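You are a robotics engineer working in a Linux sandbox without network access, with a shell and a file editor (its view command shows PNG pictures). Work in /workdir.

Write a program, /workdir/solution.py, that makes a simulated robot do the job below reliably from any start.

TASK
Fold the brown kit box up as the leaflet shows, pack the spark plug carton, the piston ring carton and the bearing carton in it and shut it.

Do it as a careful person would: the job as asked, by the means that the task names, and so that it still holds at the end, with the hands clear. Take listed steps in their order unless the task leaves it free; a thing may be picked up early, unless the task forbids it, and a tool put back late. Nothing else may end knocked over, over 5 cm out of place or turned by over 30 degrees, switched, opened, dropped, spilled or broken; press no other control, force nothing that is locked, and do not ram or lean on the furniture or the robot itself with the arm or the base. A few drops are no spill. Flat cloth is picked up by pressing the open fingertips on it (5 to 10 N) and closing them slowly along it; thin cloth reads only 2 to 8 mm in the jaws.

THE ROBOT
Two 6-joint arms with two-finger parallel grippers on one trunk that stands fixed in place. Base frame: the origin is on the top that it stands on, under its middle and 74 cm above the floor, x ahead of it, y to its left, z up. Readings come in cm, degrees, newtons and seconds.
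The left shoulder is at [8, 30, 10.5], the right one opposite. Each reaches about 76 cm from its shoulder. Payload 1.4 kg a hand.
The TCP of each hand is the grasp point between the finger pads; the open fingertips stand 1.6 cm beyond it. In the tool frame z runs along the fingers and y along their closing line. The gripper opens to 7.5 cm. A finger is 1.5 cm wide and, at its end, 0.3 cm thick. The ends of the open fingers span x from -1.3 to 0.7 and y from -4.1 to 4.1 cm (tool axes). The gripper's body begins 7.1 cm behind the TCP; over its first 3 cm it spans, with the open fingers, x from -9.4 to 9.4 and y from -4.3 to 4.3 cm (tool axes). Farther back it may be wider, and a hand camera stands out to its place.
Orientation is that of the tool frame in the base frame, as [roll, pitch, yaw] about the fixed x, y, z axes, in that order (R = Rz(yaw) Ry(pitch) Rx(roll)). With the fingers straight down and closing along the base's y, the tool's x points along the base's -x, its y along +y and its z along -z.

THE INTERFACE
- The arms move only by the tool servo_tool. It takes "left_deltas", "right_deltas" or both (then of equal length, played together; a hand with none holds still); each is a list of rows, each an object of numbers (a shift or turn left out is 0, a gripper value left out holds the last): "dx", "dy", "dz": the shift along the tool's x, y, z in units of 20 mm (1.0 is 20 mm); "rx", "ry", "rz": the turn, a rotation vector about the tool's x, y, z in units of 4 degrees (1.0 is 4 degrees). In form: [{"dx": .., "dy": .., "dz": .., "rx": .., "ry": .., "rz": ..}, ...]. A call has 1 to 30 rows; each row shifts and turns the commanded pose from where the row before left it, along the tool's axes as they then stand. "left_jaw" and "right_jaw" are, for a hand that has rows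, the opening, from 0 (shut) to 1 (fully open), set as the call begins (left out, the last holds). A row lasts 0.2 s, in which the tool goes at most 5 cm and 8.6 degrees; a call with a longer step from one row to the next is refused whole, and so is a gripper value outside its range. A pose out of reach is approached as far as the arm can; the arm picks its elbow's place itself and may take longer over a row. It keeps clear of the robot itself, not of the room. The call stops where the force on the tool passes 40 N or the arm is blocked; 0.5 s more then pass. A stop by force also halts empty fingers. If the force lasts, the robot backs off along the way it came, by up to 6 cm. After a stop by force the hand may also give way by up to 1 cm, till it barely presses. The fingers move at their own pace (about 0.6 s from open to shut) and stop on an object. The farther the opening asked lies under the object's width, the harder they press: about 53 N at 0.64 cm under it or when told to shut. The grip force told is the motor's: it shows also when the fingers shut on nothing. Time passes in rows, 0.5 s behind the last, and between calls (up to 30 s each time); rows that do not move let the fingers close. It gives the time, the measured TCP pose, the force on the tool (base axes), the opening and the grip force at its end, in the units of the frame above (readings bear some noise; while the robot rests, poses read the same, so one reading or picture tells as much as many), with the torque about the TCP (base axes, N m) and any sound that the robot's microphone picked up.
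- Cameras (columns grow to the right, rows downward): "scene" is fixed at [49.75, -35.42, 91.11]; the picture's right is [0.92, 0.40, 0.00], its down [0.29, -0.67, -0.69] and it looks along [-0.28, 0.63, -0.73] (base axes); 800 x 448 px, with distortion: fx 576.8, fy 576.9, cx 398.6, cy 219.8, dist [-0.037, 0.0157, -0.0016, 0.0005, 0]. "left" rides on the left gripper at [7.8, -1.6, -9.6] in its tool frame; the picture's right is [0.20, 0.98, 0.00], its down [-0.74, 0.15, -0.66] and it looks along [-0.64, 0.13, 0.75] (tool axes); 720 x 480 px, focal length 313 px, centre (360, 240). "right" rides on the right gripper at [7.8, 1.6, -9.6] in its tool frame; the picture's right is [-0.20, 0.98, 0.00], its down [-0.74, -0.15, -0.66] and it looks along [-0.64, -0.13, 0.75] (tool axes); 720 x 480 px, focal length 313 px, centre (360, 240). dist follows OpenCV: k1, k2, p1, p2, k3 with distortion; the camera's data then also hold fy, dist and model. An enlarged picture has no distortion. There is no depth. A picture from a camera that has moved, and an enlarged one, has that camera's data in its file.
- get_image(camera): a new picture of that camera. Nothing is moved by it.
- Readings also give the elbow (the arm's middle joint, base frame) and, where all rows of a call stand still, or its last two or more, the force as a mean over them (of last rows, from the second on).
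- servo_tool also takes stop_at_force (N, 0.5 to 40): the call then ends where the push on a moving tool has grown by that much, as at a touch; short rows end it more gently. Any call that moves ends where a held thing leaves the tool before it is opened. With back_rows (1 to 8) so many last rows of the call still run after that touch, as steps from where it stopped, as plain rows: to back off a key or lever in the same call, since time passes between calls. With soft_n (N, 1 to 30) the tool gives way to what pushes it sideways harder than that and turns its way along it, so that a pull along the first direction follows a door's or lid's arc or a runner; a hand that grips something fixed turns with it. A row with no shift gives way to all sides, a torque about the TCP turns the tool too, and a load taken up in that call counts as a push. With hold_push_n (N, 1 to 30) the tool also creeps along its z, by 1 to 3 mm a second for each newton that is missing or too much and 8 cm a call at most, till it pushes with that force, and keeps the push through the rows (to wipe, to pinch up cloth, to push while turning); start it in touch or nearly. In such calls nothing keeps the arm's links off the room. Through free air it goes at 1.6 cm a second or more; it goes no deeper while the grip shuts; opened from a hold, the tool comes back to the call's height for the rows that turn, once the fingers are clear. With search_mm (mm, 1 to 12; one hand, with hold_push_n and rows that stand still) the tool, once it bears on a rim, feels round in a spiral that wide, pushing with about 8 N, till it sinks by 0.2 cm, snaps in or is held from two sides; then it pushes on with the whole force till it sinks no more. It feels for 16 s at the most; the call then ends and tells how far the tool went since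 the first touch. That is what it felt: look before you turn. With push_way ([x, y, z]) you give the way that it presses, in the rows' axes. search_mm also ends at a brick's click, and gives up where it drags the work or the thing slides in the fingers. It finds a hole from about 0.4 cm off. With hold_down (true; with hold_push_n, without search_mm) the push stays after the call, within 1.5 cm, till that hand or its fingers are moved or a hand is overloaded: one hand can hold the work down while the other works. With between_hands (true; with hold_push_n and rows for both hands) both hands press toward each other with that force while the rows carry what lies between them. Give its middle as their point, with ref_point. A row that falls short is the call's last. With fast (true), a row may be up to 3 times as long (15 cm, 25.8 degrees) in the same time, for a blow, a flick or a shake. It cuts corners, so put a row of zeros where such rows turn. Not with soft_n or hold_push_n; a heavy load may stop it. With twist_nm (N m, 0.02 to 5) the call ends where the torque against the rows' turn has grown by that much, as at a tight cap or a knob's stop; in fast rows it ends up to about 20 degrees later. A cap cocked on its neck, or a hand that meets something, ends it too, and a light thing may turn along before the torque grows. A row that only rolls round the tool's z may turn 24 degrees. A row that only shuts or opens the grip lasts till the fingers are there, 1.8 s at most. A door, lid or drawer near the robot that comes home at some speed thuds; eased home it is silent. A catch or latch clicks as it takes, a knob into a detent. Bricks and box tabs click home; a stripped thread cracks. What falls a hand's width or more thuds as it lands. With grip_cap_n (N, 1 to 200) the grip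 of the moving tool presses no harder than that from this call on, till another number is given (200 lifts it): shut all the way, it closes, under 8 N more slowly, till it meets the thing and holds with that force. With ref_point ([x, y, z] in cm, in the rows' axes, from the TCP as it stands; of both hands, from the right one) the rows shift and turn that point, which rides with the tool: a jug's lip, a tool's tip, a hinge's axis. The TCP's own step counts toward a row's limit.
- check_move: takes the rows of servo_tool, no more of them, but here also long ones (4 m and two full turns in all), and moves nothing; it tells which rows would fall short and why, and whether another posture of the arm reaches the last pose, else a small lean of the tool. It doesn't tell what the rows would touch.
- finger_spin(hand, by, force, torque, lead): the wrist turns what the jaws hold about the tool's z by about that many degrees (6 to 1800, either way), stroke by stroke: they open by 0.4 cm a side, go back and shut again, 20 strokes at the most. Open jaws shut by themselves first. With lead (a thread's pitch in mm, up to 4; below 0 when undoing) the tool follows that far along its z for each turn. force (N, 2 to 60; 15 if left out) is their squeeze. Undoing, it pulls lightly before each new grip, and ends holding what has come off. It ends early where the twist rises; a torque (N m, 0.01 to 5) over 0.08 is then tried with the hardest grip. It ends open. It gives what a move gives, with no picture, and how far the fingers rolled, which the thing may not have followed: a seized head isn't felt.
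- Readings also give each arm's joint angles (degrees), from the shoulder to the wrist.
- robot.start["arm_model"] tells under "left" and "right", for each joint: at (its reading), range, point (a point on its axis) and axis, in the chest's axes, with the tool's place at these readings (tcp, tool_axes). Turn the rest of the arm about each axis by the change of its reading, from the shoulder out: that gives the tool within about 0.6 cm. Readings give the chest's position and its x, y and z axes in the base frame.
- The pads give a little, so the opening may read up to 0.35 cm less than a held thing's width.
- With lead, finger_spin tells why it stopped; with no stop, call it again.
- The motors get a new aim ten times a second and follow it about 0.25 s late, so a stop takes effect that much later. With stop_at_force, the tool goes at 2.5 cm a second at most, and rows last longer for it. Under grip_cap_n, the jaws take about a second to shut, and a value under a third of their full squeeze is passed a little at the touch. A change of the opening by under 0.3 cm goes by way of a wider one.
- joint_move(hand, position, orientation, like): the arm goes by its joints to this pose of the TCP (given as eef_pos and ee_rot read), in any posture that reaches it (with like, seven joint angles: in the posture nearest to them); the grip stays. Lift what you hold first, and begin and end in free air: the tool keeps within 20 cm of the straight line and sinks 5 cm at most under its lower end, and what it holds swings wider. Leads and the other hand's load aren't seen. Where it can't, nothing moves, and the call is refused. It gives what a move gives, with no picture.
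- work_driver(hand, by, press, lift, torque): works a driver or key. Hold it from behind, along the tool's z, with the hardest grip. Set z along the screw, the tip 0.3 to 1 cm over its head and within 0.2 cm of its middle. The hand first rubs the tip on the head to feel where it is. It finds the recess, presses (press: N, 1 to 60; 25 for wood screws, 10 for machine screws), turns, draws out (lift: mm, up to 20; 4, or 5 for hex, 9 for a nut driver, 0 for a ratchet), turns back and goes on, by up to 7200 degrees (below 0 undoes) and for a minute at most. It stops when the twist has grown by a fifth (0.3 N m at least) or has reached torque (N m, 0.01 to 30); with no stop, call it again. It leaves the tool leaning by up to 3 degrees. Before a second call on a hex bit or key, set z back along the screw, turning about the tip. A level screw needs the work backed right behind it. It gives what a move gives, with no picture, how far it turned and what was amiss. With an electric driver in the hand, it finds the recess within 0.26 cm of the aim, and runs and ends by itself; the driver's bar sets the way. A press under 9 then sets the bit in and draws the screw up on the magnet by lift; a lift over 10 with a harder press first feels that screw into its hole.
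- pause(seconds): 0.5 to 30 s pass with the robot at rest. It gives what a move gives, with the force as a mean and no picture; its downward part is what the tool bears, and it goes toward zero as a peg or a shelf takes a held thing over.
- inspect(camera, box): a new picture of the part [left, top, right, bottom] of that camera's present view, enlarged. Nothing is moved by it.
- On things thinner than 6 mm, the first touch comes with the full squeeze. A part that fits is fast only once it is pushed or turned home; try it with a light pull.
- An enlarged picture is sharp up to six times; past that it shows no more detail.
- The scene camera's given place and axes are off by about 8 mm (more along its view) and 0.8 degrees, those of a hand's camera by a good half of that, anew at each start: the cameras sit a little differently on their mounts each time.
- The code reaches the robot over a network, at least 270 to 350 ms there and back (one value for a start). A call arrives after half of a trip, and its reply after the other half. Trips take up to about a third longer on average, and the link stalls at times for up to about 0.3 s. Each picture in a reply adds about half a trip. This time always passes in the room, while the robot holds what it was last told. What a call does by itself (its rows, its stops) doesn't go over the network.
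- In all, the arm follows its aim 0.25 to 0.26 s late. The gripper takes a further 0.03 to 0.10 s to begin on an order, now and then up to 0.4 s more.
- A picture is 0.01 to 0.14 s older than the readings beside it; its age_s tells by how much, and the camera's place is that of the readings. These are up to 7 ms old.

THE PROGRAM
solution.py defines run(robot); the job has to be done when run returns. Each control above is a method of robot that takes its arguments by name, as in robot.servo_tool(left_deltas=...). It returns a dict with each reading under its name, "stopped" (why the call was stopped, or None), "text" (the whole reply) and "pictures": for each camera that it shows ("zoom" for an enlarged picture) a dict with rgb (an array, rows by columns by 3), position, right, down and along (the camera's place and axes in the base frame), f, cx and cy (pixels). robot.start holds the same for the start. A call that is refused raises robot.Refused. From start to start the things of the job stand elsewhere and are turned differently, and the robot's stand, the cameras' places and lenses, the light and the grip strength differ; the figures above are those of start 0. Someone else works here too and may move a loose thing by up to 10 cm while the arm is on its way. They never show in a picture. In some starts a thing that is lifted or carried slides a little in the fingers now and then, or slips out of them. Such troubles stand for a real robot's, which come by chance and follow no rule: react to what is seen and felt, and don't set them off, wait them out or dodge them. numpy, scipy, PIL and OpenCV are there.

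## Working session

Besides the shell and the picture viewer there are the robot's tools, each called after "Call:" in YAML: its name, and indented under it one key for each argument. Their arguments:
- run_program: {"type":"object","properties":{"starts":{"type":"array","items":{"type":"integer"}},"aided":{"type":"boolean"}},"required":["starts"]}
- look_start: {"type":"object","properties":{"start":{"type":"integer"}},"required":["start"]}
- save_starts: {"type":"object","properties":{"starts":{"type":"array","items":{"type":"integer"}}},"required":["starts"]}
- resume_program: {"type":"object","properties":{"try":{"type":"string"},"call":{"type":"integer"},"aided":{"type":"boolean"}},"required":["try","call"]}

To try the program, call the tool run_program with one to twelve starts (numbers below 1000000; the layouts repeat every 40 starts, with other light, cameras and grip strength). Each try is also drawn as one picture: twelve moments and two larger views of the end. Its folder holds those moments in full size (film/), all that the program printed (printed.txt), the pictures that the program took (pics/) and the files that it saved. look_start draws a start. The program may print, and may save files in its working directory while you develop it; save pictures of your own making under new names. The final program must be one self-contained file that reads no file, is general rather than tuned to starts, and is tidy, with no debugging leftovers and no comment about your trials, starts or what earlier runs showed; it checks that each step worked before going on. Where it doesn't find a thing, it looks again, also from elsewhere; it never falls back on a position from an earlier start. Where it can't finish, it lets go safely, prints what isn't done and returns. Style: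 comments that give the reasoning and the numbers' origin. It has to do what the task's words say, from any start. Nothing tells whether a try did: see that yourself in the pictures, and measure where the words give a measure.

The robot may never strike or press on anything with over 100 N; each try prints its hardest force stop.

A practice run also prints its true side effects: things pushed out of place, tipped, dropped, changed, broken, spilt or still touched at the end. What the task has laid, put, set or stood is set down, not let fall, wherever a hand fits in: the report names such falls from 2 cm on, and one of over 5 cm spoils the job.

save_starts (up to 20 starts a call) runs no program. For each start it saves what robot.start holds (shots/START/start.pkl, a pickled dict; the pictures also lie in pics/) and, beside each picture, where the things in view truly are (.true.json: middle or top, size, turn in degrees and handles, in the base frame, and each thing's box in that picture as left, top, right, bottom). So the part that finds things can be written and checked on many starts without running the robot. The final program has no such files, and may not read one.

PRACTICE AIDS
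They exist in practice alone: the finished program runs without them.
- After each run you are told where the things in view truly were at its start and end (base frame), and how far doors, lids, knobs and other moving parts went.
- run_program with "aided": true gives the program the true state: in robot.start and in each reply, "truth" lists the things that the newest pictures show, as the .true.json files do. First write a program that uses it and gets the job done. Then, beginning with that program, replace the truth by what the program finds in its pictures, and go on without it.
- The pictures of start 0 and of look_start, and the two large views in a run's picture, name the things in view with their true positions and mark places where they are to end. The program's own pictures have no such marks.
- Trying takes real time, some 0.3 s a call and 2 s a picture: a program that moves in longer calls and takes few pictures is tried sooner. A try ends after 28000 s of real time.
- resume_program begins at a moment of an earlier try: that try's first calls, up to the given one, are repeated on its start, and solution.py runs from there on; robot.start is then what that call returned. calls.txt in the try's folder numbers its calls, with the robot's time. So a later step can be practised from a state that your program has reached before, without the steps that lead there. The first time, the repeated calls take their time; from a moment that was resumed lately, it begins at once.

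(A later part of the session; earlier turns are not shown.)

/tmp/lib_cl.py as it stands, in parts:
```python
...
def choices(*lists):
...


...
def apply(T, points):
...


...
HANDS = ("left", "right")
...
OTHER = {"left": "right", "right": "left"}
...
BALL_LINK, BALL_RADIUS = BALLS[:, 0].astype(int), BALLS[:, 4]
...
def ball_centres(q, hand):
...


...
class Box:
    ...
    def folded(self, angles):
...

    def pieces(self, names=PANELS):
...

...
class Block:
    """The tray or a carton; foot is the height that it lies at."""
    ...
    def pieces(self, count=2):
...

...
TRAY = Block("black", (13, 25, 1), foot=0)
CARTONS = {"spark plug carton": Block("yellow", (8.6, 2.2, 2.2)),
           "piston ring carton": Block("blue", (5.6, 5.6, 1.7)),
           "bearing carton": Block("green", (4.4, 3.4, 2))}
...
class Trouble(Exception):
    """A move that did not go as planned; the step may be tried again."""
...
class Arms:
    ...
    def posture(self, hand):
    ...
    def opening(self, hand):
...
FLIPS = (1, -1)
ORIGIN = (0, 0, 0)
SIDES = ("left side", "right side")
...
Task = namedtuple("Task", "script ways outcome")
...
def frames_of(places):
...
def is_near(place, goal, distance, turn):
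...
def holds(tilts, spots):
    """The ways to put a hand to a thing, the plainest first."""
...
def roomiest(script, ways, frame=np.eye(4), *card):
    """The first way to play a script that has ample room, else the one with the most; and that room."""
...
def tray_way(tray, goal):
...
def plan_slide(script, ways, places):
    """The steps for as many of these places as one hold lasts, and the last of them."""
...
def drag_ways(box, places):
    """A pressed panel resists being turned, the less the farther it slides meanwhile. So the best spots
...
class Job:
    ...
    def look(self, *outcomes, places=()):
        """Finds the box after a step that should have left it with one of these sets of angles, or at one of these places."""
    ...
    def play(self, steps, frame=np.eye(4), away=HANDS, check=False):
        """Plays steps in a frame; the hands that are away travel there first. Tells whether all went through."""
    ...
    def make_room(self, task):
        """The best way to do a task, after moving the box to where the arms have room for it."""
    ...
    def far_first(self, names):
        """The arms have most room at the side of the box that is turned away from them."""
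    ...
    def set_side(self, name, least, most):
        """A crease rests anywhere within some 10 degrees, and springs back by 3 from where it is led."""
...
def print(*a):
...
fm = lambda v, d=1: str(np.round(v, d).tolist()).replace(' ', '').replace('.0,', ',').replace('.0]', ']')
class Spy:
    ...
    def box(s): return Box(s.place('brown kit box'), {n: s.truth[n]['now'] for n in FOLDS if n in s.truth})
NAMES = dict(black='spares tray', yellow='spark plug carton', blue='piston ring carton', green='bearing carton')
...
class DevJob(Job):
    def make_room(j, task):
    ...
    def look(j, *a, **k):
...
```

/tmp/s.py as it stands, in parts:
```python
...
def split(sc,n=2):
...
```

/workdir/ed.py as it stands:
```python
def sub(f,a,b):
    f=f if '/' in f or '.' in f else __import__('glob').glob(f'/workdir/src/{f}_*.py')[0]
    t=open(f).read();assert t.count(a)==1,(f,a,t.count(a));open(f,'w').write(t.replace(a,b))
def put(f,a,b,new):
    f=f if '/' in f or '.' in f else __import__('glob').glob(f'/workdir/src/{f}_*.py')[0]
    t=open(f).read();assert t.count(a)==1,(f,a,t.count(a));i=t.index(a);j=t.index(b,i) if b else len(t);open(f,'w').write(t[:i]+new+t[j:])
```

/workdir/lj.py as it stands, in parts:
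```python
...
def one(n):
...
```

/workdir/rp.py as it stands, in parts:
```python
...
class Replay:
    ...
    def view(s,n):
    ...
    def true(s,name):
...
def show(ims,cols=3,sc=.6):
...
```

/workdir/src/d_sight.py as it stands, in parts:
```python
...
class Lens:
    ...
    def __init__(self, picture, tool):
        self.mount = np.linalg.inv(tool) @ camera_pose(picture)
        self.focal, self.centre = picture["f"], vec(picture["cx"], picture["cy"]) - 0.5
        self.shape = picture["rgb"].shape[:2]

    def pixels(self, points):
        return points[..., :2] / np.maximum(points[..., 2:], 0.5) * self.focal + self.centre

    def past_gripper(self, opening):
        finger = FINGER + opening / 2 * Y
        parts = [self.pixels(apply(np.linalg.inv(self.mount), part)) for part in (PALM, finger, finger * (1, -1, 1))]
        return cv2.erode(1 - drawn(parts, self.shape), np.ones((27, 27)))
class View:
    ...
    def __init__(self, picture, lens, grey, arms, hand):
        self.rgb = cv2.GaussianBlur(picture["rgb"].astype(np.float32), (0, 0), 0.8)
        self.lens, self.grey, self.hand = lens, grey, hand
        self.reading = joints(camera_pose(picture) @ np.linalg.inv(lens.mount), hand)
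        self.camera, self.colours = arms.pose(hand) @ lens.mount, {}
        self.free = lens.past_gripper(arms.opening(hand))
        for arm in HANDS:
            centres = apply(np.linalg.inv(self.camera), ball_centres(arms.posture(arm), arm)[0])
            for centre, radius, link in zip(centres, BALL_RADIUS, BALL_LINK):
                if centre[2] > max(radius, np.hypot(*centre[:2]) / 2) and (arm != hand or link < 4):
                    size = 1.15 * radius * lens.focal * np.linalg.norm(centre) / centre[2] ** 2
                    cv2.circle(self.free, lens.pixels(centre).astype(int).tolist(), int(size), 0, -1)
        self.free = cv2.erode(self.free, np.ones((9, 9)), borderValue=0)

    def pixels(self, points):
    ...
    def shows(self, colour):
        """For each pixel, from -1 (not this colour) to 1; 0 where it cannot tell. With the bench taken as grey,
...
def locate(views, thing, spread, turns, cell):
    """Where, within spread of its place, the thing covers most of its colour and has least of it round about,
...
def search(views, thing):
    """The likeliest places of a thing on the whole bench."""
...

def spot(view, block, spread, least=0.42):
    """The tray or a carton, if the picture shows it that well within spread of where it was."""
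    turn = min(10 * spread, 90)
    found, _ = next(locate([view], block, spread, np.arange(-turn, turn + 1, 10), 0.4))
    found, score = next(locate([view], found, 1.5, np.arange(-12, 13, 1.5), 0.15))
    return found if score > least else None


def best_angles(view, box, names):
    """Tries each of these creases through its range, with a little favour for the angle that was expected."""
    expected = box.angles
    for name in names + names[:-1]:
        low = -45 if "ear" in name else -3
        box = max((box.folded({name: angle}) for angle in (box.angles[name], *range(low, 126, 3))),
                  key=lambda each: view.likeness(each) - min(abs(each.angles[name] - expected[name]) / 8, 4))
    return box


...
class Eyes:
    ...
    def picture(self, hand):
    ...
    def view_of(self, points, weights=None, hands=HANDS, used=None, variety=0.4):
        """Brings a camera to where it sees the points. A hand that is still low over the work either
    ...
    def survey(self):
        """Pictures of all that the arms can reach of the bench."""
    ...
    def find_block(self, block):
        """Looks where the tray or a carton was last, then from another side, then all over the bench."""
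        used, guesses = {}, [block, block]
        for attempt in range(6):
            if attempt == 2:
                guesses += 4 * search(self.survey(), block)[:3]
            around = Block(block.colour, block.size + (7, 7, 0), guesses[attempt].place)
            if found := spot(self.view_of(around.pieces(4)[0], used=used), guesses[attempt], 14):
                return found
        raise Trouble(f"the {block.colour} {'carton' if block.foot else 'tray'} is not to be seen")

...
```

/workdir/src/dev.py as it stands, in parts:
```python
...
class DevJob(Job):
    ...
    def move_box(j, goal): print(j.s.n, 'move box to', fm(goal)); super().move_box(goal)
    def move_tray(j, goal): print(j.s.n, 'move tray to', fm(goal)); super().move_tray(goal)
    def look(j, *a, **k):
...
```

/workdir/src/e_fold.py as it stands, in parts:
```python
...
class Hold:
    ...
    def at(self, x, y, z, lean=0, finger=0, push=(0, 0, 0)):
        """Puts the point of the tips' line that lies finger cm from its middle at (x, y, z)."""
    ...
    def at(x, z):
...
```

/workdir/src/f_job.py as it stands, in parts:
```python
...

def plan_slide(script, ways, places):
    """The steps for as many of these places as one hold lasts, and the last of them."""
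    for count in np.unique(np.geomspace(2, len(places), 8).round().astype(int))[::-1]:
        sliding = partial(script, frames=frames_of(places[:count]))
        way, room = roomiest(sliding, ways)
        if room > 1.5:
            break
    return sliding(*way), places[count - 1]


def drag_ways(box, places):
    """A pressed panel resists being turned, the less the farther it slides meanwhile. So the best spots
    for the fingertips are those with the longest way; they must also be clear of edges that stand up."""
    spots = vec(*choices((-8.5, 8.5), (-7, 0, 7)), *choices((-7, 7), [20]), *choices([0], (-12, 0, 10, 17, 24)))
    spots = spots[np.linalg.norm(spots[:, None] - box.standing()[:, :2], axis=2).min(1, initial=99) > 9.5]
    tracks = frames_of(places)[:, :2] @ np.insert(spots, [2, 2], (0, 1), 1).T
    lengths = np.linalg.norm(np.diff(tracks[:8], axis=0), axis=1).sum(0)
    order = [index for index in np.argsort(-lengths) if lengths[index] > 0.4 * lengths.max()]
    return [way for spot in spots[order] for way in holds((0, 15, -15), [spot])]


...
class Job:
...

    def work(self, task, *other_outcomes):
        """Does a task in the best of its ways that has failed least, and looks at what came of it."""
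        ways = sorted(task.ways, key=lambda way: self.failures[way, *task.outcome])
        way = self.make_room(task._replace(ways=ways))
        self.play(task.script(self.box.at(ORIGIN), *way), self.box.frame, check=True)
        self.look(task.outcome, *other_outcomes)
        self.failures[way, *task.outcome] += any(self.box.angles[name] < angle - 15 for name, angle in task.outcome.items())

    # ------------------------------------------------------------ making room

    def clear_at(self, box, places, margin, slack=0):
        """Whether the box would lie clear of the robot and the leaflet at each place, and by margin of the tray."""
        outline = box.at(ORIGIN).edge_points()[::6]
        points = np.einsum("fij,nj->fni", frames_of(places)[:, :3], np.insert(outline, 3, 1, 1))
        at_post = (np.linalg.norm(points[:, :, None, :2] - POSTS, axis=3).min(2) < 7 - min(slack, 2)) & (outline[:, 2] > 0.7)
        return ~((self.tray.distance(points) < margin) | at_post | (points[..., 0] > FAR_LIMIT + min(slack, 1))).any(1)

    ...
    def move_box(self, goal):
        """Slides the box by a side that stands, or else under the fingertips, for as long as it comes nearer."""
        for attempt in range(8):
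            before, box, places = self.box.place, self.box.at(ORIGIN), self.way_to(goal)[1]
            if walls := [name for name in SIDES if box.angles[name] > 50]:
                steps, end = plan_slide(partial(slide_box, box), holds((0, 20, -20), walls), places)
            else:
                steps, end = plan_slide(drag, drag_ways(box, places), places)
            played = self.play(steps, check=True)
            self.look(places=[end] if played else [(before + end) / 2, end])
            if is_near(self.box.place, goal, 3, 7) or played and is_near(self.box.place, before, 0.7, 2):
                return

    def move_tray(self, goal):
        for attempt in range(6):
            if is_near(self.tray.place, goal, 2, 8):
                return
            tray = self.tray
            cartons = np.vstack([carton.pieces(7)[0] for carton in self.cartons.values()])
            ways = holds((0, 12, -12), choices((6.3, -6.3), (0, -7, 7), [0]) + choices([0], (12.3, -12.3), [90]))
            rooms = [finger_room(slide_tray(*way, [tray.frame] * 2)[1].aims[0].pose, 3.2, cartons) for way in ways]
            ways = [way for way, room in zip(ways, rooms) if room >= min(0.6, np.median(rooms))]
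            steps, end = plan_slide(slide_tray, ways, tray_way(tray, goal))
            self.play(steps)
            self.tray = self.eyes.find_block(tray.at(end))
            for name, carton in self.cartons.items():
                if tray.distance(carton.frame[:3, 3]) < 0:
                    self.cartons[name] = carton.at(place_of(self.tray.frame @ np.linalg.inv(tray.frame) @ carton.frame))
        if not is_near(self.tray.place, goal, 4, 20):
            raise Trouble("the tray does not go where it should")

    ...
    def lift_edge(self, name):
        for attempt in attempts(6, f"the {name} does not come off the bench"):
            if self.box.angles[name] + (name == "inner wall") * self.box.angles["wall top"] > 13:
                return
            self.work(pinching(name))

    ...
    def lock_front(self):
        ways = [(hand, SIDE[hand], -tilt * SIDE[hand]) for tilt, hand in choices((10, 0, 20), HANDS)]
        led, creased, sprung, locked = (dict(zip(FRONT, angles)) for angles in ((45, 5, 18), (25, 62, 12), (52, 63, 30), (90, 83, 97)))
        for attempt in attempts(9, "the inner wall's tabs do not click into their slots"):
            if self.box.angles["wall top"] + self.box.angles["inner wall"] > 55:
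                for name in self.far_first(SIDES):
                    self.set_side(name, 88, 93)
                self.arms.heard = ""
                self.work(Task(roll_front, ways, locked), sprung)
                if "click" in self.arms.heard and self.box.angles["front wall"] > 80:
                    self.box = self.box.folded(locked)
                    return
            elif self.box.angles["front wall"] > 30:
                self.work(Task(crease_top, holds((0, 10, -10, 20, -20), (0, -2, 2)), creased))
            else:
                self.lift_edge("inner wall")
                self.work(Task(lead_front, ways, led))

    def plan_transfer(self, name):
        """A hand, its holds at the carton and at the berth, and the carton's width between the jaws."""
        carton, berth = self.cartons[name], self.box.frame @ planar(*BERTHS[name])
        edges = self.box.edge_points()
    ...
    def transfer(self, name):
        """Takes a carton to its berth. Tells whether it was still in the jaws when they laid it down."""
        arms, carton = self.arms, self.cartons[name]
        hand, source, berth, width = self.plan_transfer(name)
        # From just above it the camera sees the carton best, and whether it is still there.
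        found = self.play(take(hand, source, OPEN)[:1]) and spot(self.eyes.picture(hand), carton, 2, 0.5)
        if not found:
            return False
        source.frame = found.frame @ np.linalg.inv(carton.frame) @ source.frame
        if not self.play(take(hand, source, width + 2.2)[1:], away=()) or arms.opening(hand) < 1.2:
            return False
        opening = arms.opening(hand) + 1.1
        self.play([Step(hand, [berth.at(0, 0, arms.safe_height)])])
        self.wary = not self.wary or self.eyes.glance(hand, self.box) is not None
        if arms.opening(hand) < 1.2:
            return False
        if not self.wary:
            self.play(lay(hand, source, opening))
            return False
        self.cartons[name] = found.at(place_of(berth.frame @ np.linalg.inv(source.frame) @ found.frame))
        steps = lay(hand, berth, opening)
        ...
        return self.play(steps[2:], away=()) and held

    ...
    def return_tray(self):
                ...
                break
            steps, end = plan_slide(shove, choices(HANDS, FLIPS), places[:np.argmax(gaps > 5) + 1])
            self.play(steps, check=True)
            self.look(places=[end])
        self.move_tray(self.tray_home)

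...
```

View /workdir/v/a.png

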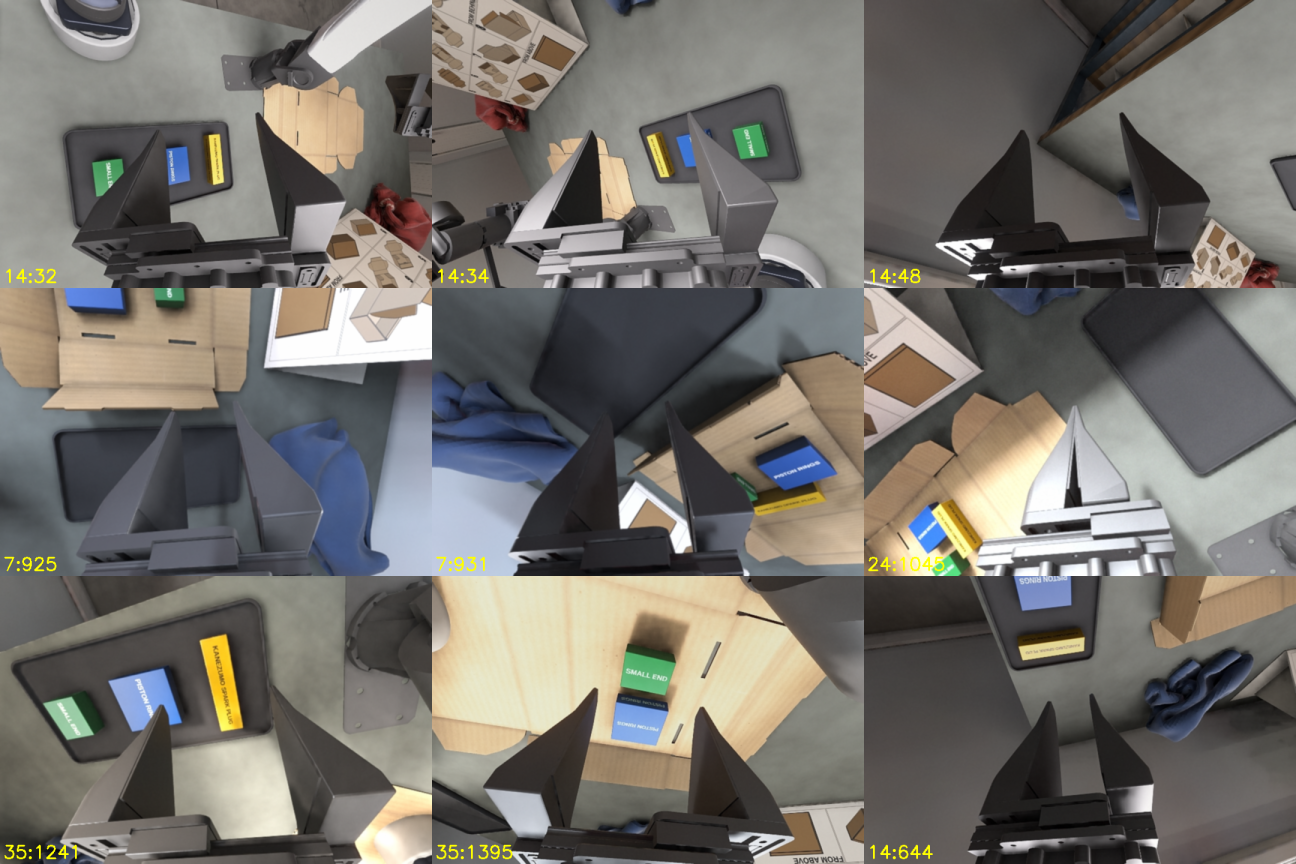

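```bash
cd /workdir; cat > sp.py <<'E'
from rp import *
ims=[]
for a in sys.argv[1:]:
    r,st,col,*ns=a.split(':');R=Replay(r,st);nm=NAMES[col];B=TRAY if col=='black' else CARTONS[nm]
    for n in ns:
        n=min(m for m in R.ns if m>=int(n));v=R.view(n);t=R.true(nm);b=B.at(t)
        f,_=next(locate([v],b,14,np.arange(-90,91,10),.4));f,sc=next(locate([v],f,1.5,np.arange(-12,13,1.5),.15));print(a,n,fm(t),fm(f.place-t),round(float(sc),2))
        im=cv2.cvtColor((127+127*v.shows(col)).astype('u1'),cv2.COLOR_GRAY2BGR)
        cv2.polylines(im,[cv2.convexHull(v.pixels(f.pieces()[0]).astype('i4'))],1,(0,0,255),2);ims.append(im)
show(ims,3,.45)
E
python3 sp.py 53:14:black:32:34 53:35:black:41 53:7:black:925:930 53:24:black:1045 53:35:yellow:1241 53:35:green:1395 53:14:yellow:644; ./ol 53:35:1225:1260 | cut -c1-150; ./ol 53:35:1355:1425 | cut -c1-150;./ol 53:14:26:60 | cut -c1-150
```

```text
53:14:black:32:34 32 [21.2,6.2,-3] [-0.3,0.4,-1.5] 0.36
53:14:black:32:34 34 [21.2,6.2,-3] [-0.4,0,0] 0.35
53:35:black:41 41 [29.1,-29.8,87] [-0.2,0.2,0] 0.37
53:7:black:925:930 925 [29.3,-32,88.8] [0.1,0,1.5] 0.4
53:7:black:925:930 931 [29.3,-32,88.8] [13.9,-0.5,-1.5] 0.25
53:24:black:1045 1045 [29.3,-30,91.8] [-0.4,-0.1,0] 0.35
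53:35:yellow:1241 1241 [20.8,-29.6,86.7] [4.9,-4.8,-23] 0.09
53:35:green:1395 1395 [12.2,18.2,59.7] [1.1,-6.6,-82.5] 0.11
53:14:yellow:644 644 [37.7,-30.4,-89.7] [0.5,-0.2,0] 0.32
[53:35:1225:1260] 1233 r95/193 [14.8,16.3,149.9] d[-0.1,0,0.2] llw=21(22); TROUBLE the L lid wing does not stay up; == 5 pack the spark plug carton ca
[53:35:1355:1425] 1359 blue [18.3,15.4,59.9] d[0.2,0.2,0.2]; == 7 pack the bearing carton call 1359 clock 3309; 1361 green [37.3,-30.7,-91.5] d[0.3,-0
[53:14:26:60] 26 yellow [21.4,14.7,-4] d[-0.3,0.3,-1]; 28 blue [21,7.4,-268.5] d[-0.3,0.8,4.5]; 30 green [20.9,-1.3,-182.5] d[0.1,0.5,0.5]; 32 black N
```

View /workdir/v/a.png

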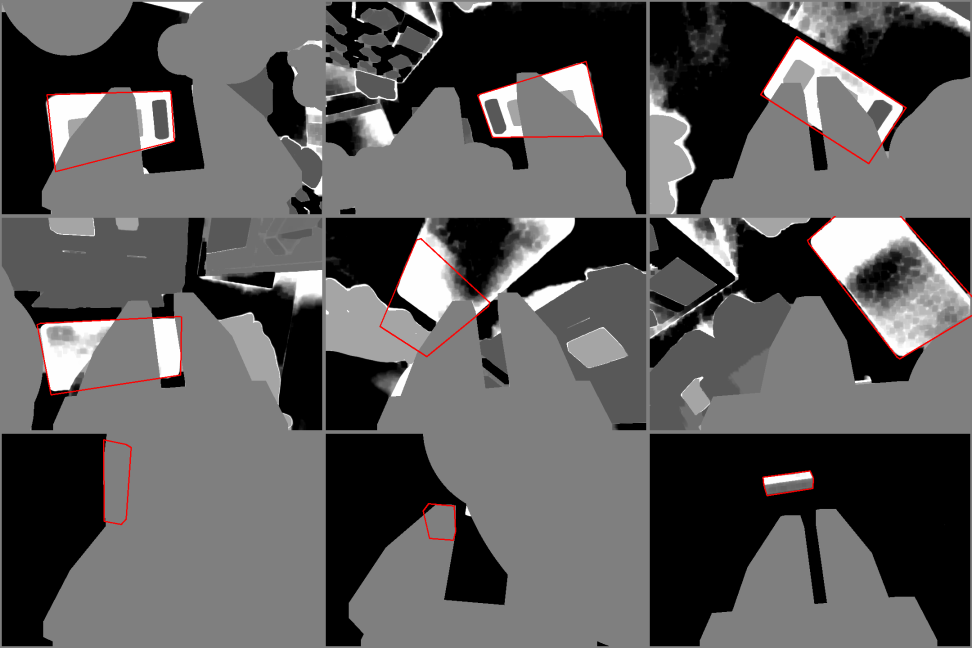

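```bash
cd /workdir; cat > e1.py <<'E'
from ed import *
sub('d','''        self.shape = picture["rgb"].shape[:2]
''','''        self.shape = picture["rgb"].shape[:2]

    def rays(self):
        """The unit rays through every fourth pixel."""
        pixels = np.moveaxis(np.indices(self.shape)[::-1, 2::4, 2::4], 0, 2)
        rays = np.insert(pixels - self.centre, 2, self.focal, 2)
        return rays / np.linalg.norm(rays, axis=2, keepdims=True)
''')
put('d','        self.free = lens.past_gripper(arms.opening(hand))\n','    def pixels(self, points):\n        return self.lens','''        self.free = lens.past_gripper(arms.opening(hand))
        for arm, balls in ((hand, BALL_LINK < 4), (OTHER[hand], BALL_LINK > 0)):
            centres = apply(np.linalg.inv(self.camera), ball_centres(arms.posture(arm), arm)[0, balls])
            tangents = np.sqrt(np.maximum((centres ** 2).sum(1) - (BALL_RADIUS[balls] + 0.5) ** 2, 1))
            self.free &= cv2.resize(np.uint8((lens.rays() @ centres.T < tangents).all(2)), lens.shape[::-1])
        self.free = cv2.erode(self.free, np.ones((9, 9)), borderValue=0)

''')
put('d','def spot(','def best_angles','''def spot(views, block, spread, least=0.42):
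    """The tray or a carton, if the pictures show it that well within spread of where it was.
    Pictures that agree need not each be as clear as a single one."""
    turn = min(10 * spread, 90)
    found, _ = next(locate(views, block, spread, np.arange(-turn, turn + 1, 10), 0.4))
    found, score = next(locate(views, found, 1.5, np.arange(-12, 13, 1.5), 0.15))
    return found if score > least * np.sqrt(len(views)) else None


''')
put('d','''        """Looks where the tray or a carton was last''','        raise Trouble(f"the {block.colour}','''        """Looks where the tray or a carton was last, from up to three sides, then all over the bench."""
        guesses = [block]
        for guess in guesses:
            around, used, views = Block(block.colour, block.size + (7, 7, 0), guess.place), {}, []
            for attempt in range(3):
                views.append(self.view_of(around.pieces(4)[0], used=used))
                if found := spot(views, guess, 14):
                    return found
            if guess is block:
                guesses += search(self.survey(), block.at(block.place))[:3]
''')
sub('f','spot(self.eyes.picture(hand), carton, 2, 0.5)','spot([self.eyes.picture(hand)], carton, 3, 0.3)')
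put('f','def plan_slide','def drag_ways','')
sub('f','holds((0, 15, -15), [spot])]','holds((0, 15, -15), [tuple(spot)])]')
put('f','    def work(self','    # ------------------------------------------------------------ making room','''    def untried(self, ways, purpose):
        """The ways that have failed least at this."""
        least = min(self.failures[way, purpose] for way in ways)
        return [way for way in ways if self.failures[way, purpose] == least]

    def work(self, task, *other_outcomes):
        """Does a task in the best of its ways, and looks at what came of it."""
        purpose = tuple(task.outcome.items())
        way = self.make_room(task._replace(ways=self.untried(task.ways, purpose)))
        played = self.play(task.script(self.box.at(ORIGIN), *way), self.box.frame, check=True)
        self.look(task.outcome, *other_outcomes)
        short = any(self.box.angles[name] < 0.75 * angle for name, angle in task.outcome.items() if angle > 20)
        self.failures[way, purpose] += self.wary and (short or not played)

    def slide(self, script, ways, places, check=True):
        """Slides a thing through as many of these places as one hold lasts. Gives where it may have got to."""
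        ways = self.untried(ways, "slide")
        for count in np.unique(np.geomspace(2, len(places), 8).round().astype(int))[::-1]:
            sliding = partial(script, frames=frames_of(places[:count]))
            way, room = roomiest(sliding, ways)
            if room > 1.5:
                break
        if self.play(sliding(*way), check=check):
            return places[[count - 1]]
        self.failures[way, "slide"] += 1
        return places[[count // 2, count - 1]]

''')
put('f','''            if walls := [name for name in SIDES''','    def move_tray','''            if walls := [name for name in SIDES if box.angles[name] > 50]:
                ends = self.slide(partial(slide_box, box), holds((0, 20, -20), walls), places)
            else:
                ends = self.slide(drag, drag_ways(box, places), places)
            self.look(places=ends)
            if is_near(self.box.place, goal, 3, 7) or len(ends) == 1 and is_near(self.box.place, before, 0.7, 2):
                return

''')
sub('f','''            steps, end = plan_slide(slide_tray, ways, tray_way(tray, goal))
            self.play(steps)
''','''            end = self.slide(slide_tray, ways, tray_way(tray, goal), check=False)[0]
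''')
sub('f','''            steps, end = plan_slide(shove, choices(HANDS, FLIPS), places[:np.argmax(gaps > 5) + 1])
            self.play(steps, check=True)
            self.look(places=[end])
''','''            self.look(places=self.slide(shove, choices(HANDS, FLIPS), places[:np.argmax(gaps > 5) + 1]))
''')
sub('f','''self.box.angles["wall top"] > 13:''','''self.box.angles["wall top"] > 19 - max(0, 2 * attempt - 2):''')
put('f','''            if self.box.angles["wall top"] + self.box.angles["inner wall"] > 55:''','''            elif self.box.angles["front wall"] > 30:''','''            self.arms.heard = ""
            if self.box.angles["front wall"] > 80:
                self.work(Task(press_top, holds((0, 10, -10), (0, -3, 3)), locked), sprung)
            elif self.box.angles["wall top"] + self.box.angles["inner wall"] > 55:
                for name in self.far_first(SIDES):
                    self.set_side(name, 88, 93)
                self.work(Task(roll_front, ways, locked), sprung)
''')
sub('f','''                self.work(Task(lead_front, ways, led))
''','''                self.work(Task(lead_front, ways, led))
            if "click" in self.arms.heard and self.box.angles["front wall"] > 80:
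                self.box = self.box.folded(locked)
                return
''')
E
python3 e1.py; cat lj.py; (time python3 lj.py [24,2] last=1) 2>&1 | tail -30
```

```text
"""lj.py LAYOUTS [k=v ...]: the whole job on the replica; logs in /tmp/lj/N/out.txt"""
import sys,os,runpy,subprocess,time,multiprocessing as mp
os.environ['OMP_NUM_THREADS']=os.environ['OPENBLAS_NUM_THREADS']='1'
sys.path.insert(0,'/workdir');import sim
P={k:eval(v) for k,v in (a.split('=',1) for a in sys.argv[2:])}
S=f'/tmp/lj{os.getpid()}.py';subprocess.run(['/workdir/mk','',P.get('x','/dev/null'),S])
def one(n):
    d=f'/tmp/lj/{n}';os.makedirs(d,exist_ok=True);os.chdir(d);t=time.time()
    b,tr=sim.layout(n)
    if tr==(25,45,0): tr=(26,b[1]+35,40)
    g=runpy.run_path(S,dict(P=dict(P,n=n),Sim=sim.Sim));r=g['setup']() if 'setup' in g else sim.Sim(b,tr,err=P.get('err',0),seed=n);g['run'](r);r.film()
    L=open('out.txt').read();return f'{n} {time.time()-t:.0f}s '+' '.join(f'{k}:{L.count(k)}' for k in('move box',' > ','Backing','TOUCH','TIGHT') if k in L)+' '+' '.join(l[:400 if l[0]!='E' else 14] for l in L.split('\n') if l.startswith(('TROUBLE','RES') if 'RES' in L else ('DONE','TROUBLE','END')))
N=eval(sys.argv[1])
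with mp.Pool(2,maxtasksperchild=1) as p:
    for o in p.imap(one,N): print(o,flush=True)
24 135s move box:5  > :8 DONE END clock 354 
2 169s move box:5  > :10 TOUCH:1 TIGHT:1 DONE END clock 415 

real	2m49.654s
user	4m53.057s
sys	0m7.167s
```

```bash
cd /workdir; ./olq :2 | cut -c1-1500; ./mk 'fix=1'
```

```text
[:2] == 0 find the things and make call 0 clock 0; 13 MT [29.5,31,90]; 22 black [29.8,31,91]  z -0.0 0; 24 [20.4,-7.3,59]; 24 MB [22,0,60]; 31 [21.5,-1.2,67]; 39 [22.5,-0.1,61]; 43 [22.5,-0.1,61]; == 1 raise the sides call 43 clock 76; 43 > pu rs L 1 -10 0 4.7; 54 [22.1,-0.8,60] rs=22; 54 > co rs L 1 0 0 4.3; 67 [22.1,-1,59] rs=59; 67 MB [24,-6,44]; 76 [24.8,-6.2,42]; 76 > co rs L 1 -20 0 5.4; 87 [24.1,-7.1,42] rs=82 rfe=-2 rbe=-1; 87 > co rs L 1 -20 0 4.2; 98 [23.4,-7.9,42] rs=82 rfe=-2 rbe=-1; 98 > co rs L 1 -20 0 3.2; 109 [22.7,-8.8,42] rs=82 rfe=-2 rbe=-1; 109 > pu iw R -1 0 0 4.4; 121 [22.2,-8,43] iw=22; 121 MB [30,-10,20]; 131 [29.9,-10.2,23]; 131 > pu ls L -1 10 -3 3.7; 142 [30.7,-9.9,23] ls=22; 142 MB [24,-2,76]; !144 ['TIGHT L row 0 q[ 42.  57.  28.  81.  73. -21.] joint,reach,own [ 1.6  0.4 10.2] apart 18.4']; 151 [27.3,-8.9,29]; 160 [23.4,-1.2,75]; 160 > co ls R -1 0 0 2.7; 172 [24.3,-1.1,76] ls=58; 172 MB [26,-2,140]; 181 [27.1,-2.6,142]; 181 > co ls R -1 20 0 2.5; 192 [26.6,-1.7,142] ls=78 lfe=-2 lbe=-1; 192 > co ls R -1 12 3 2.5; !198 ["ARM TOUCH {('right front ear', 'right4'): 6.2}"]; 204 [26.1,-0.9,142] ls=88 lfe=-1 lbe=-1
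```

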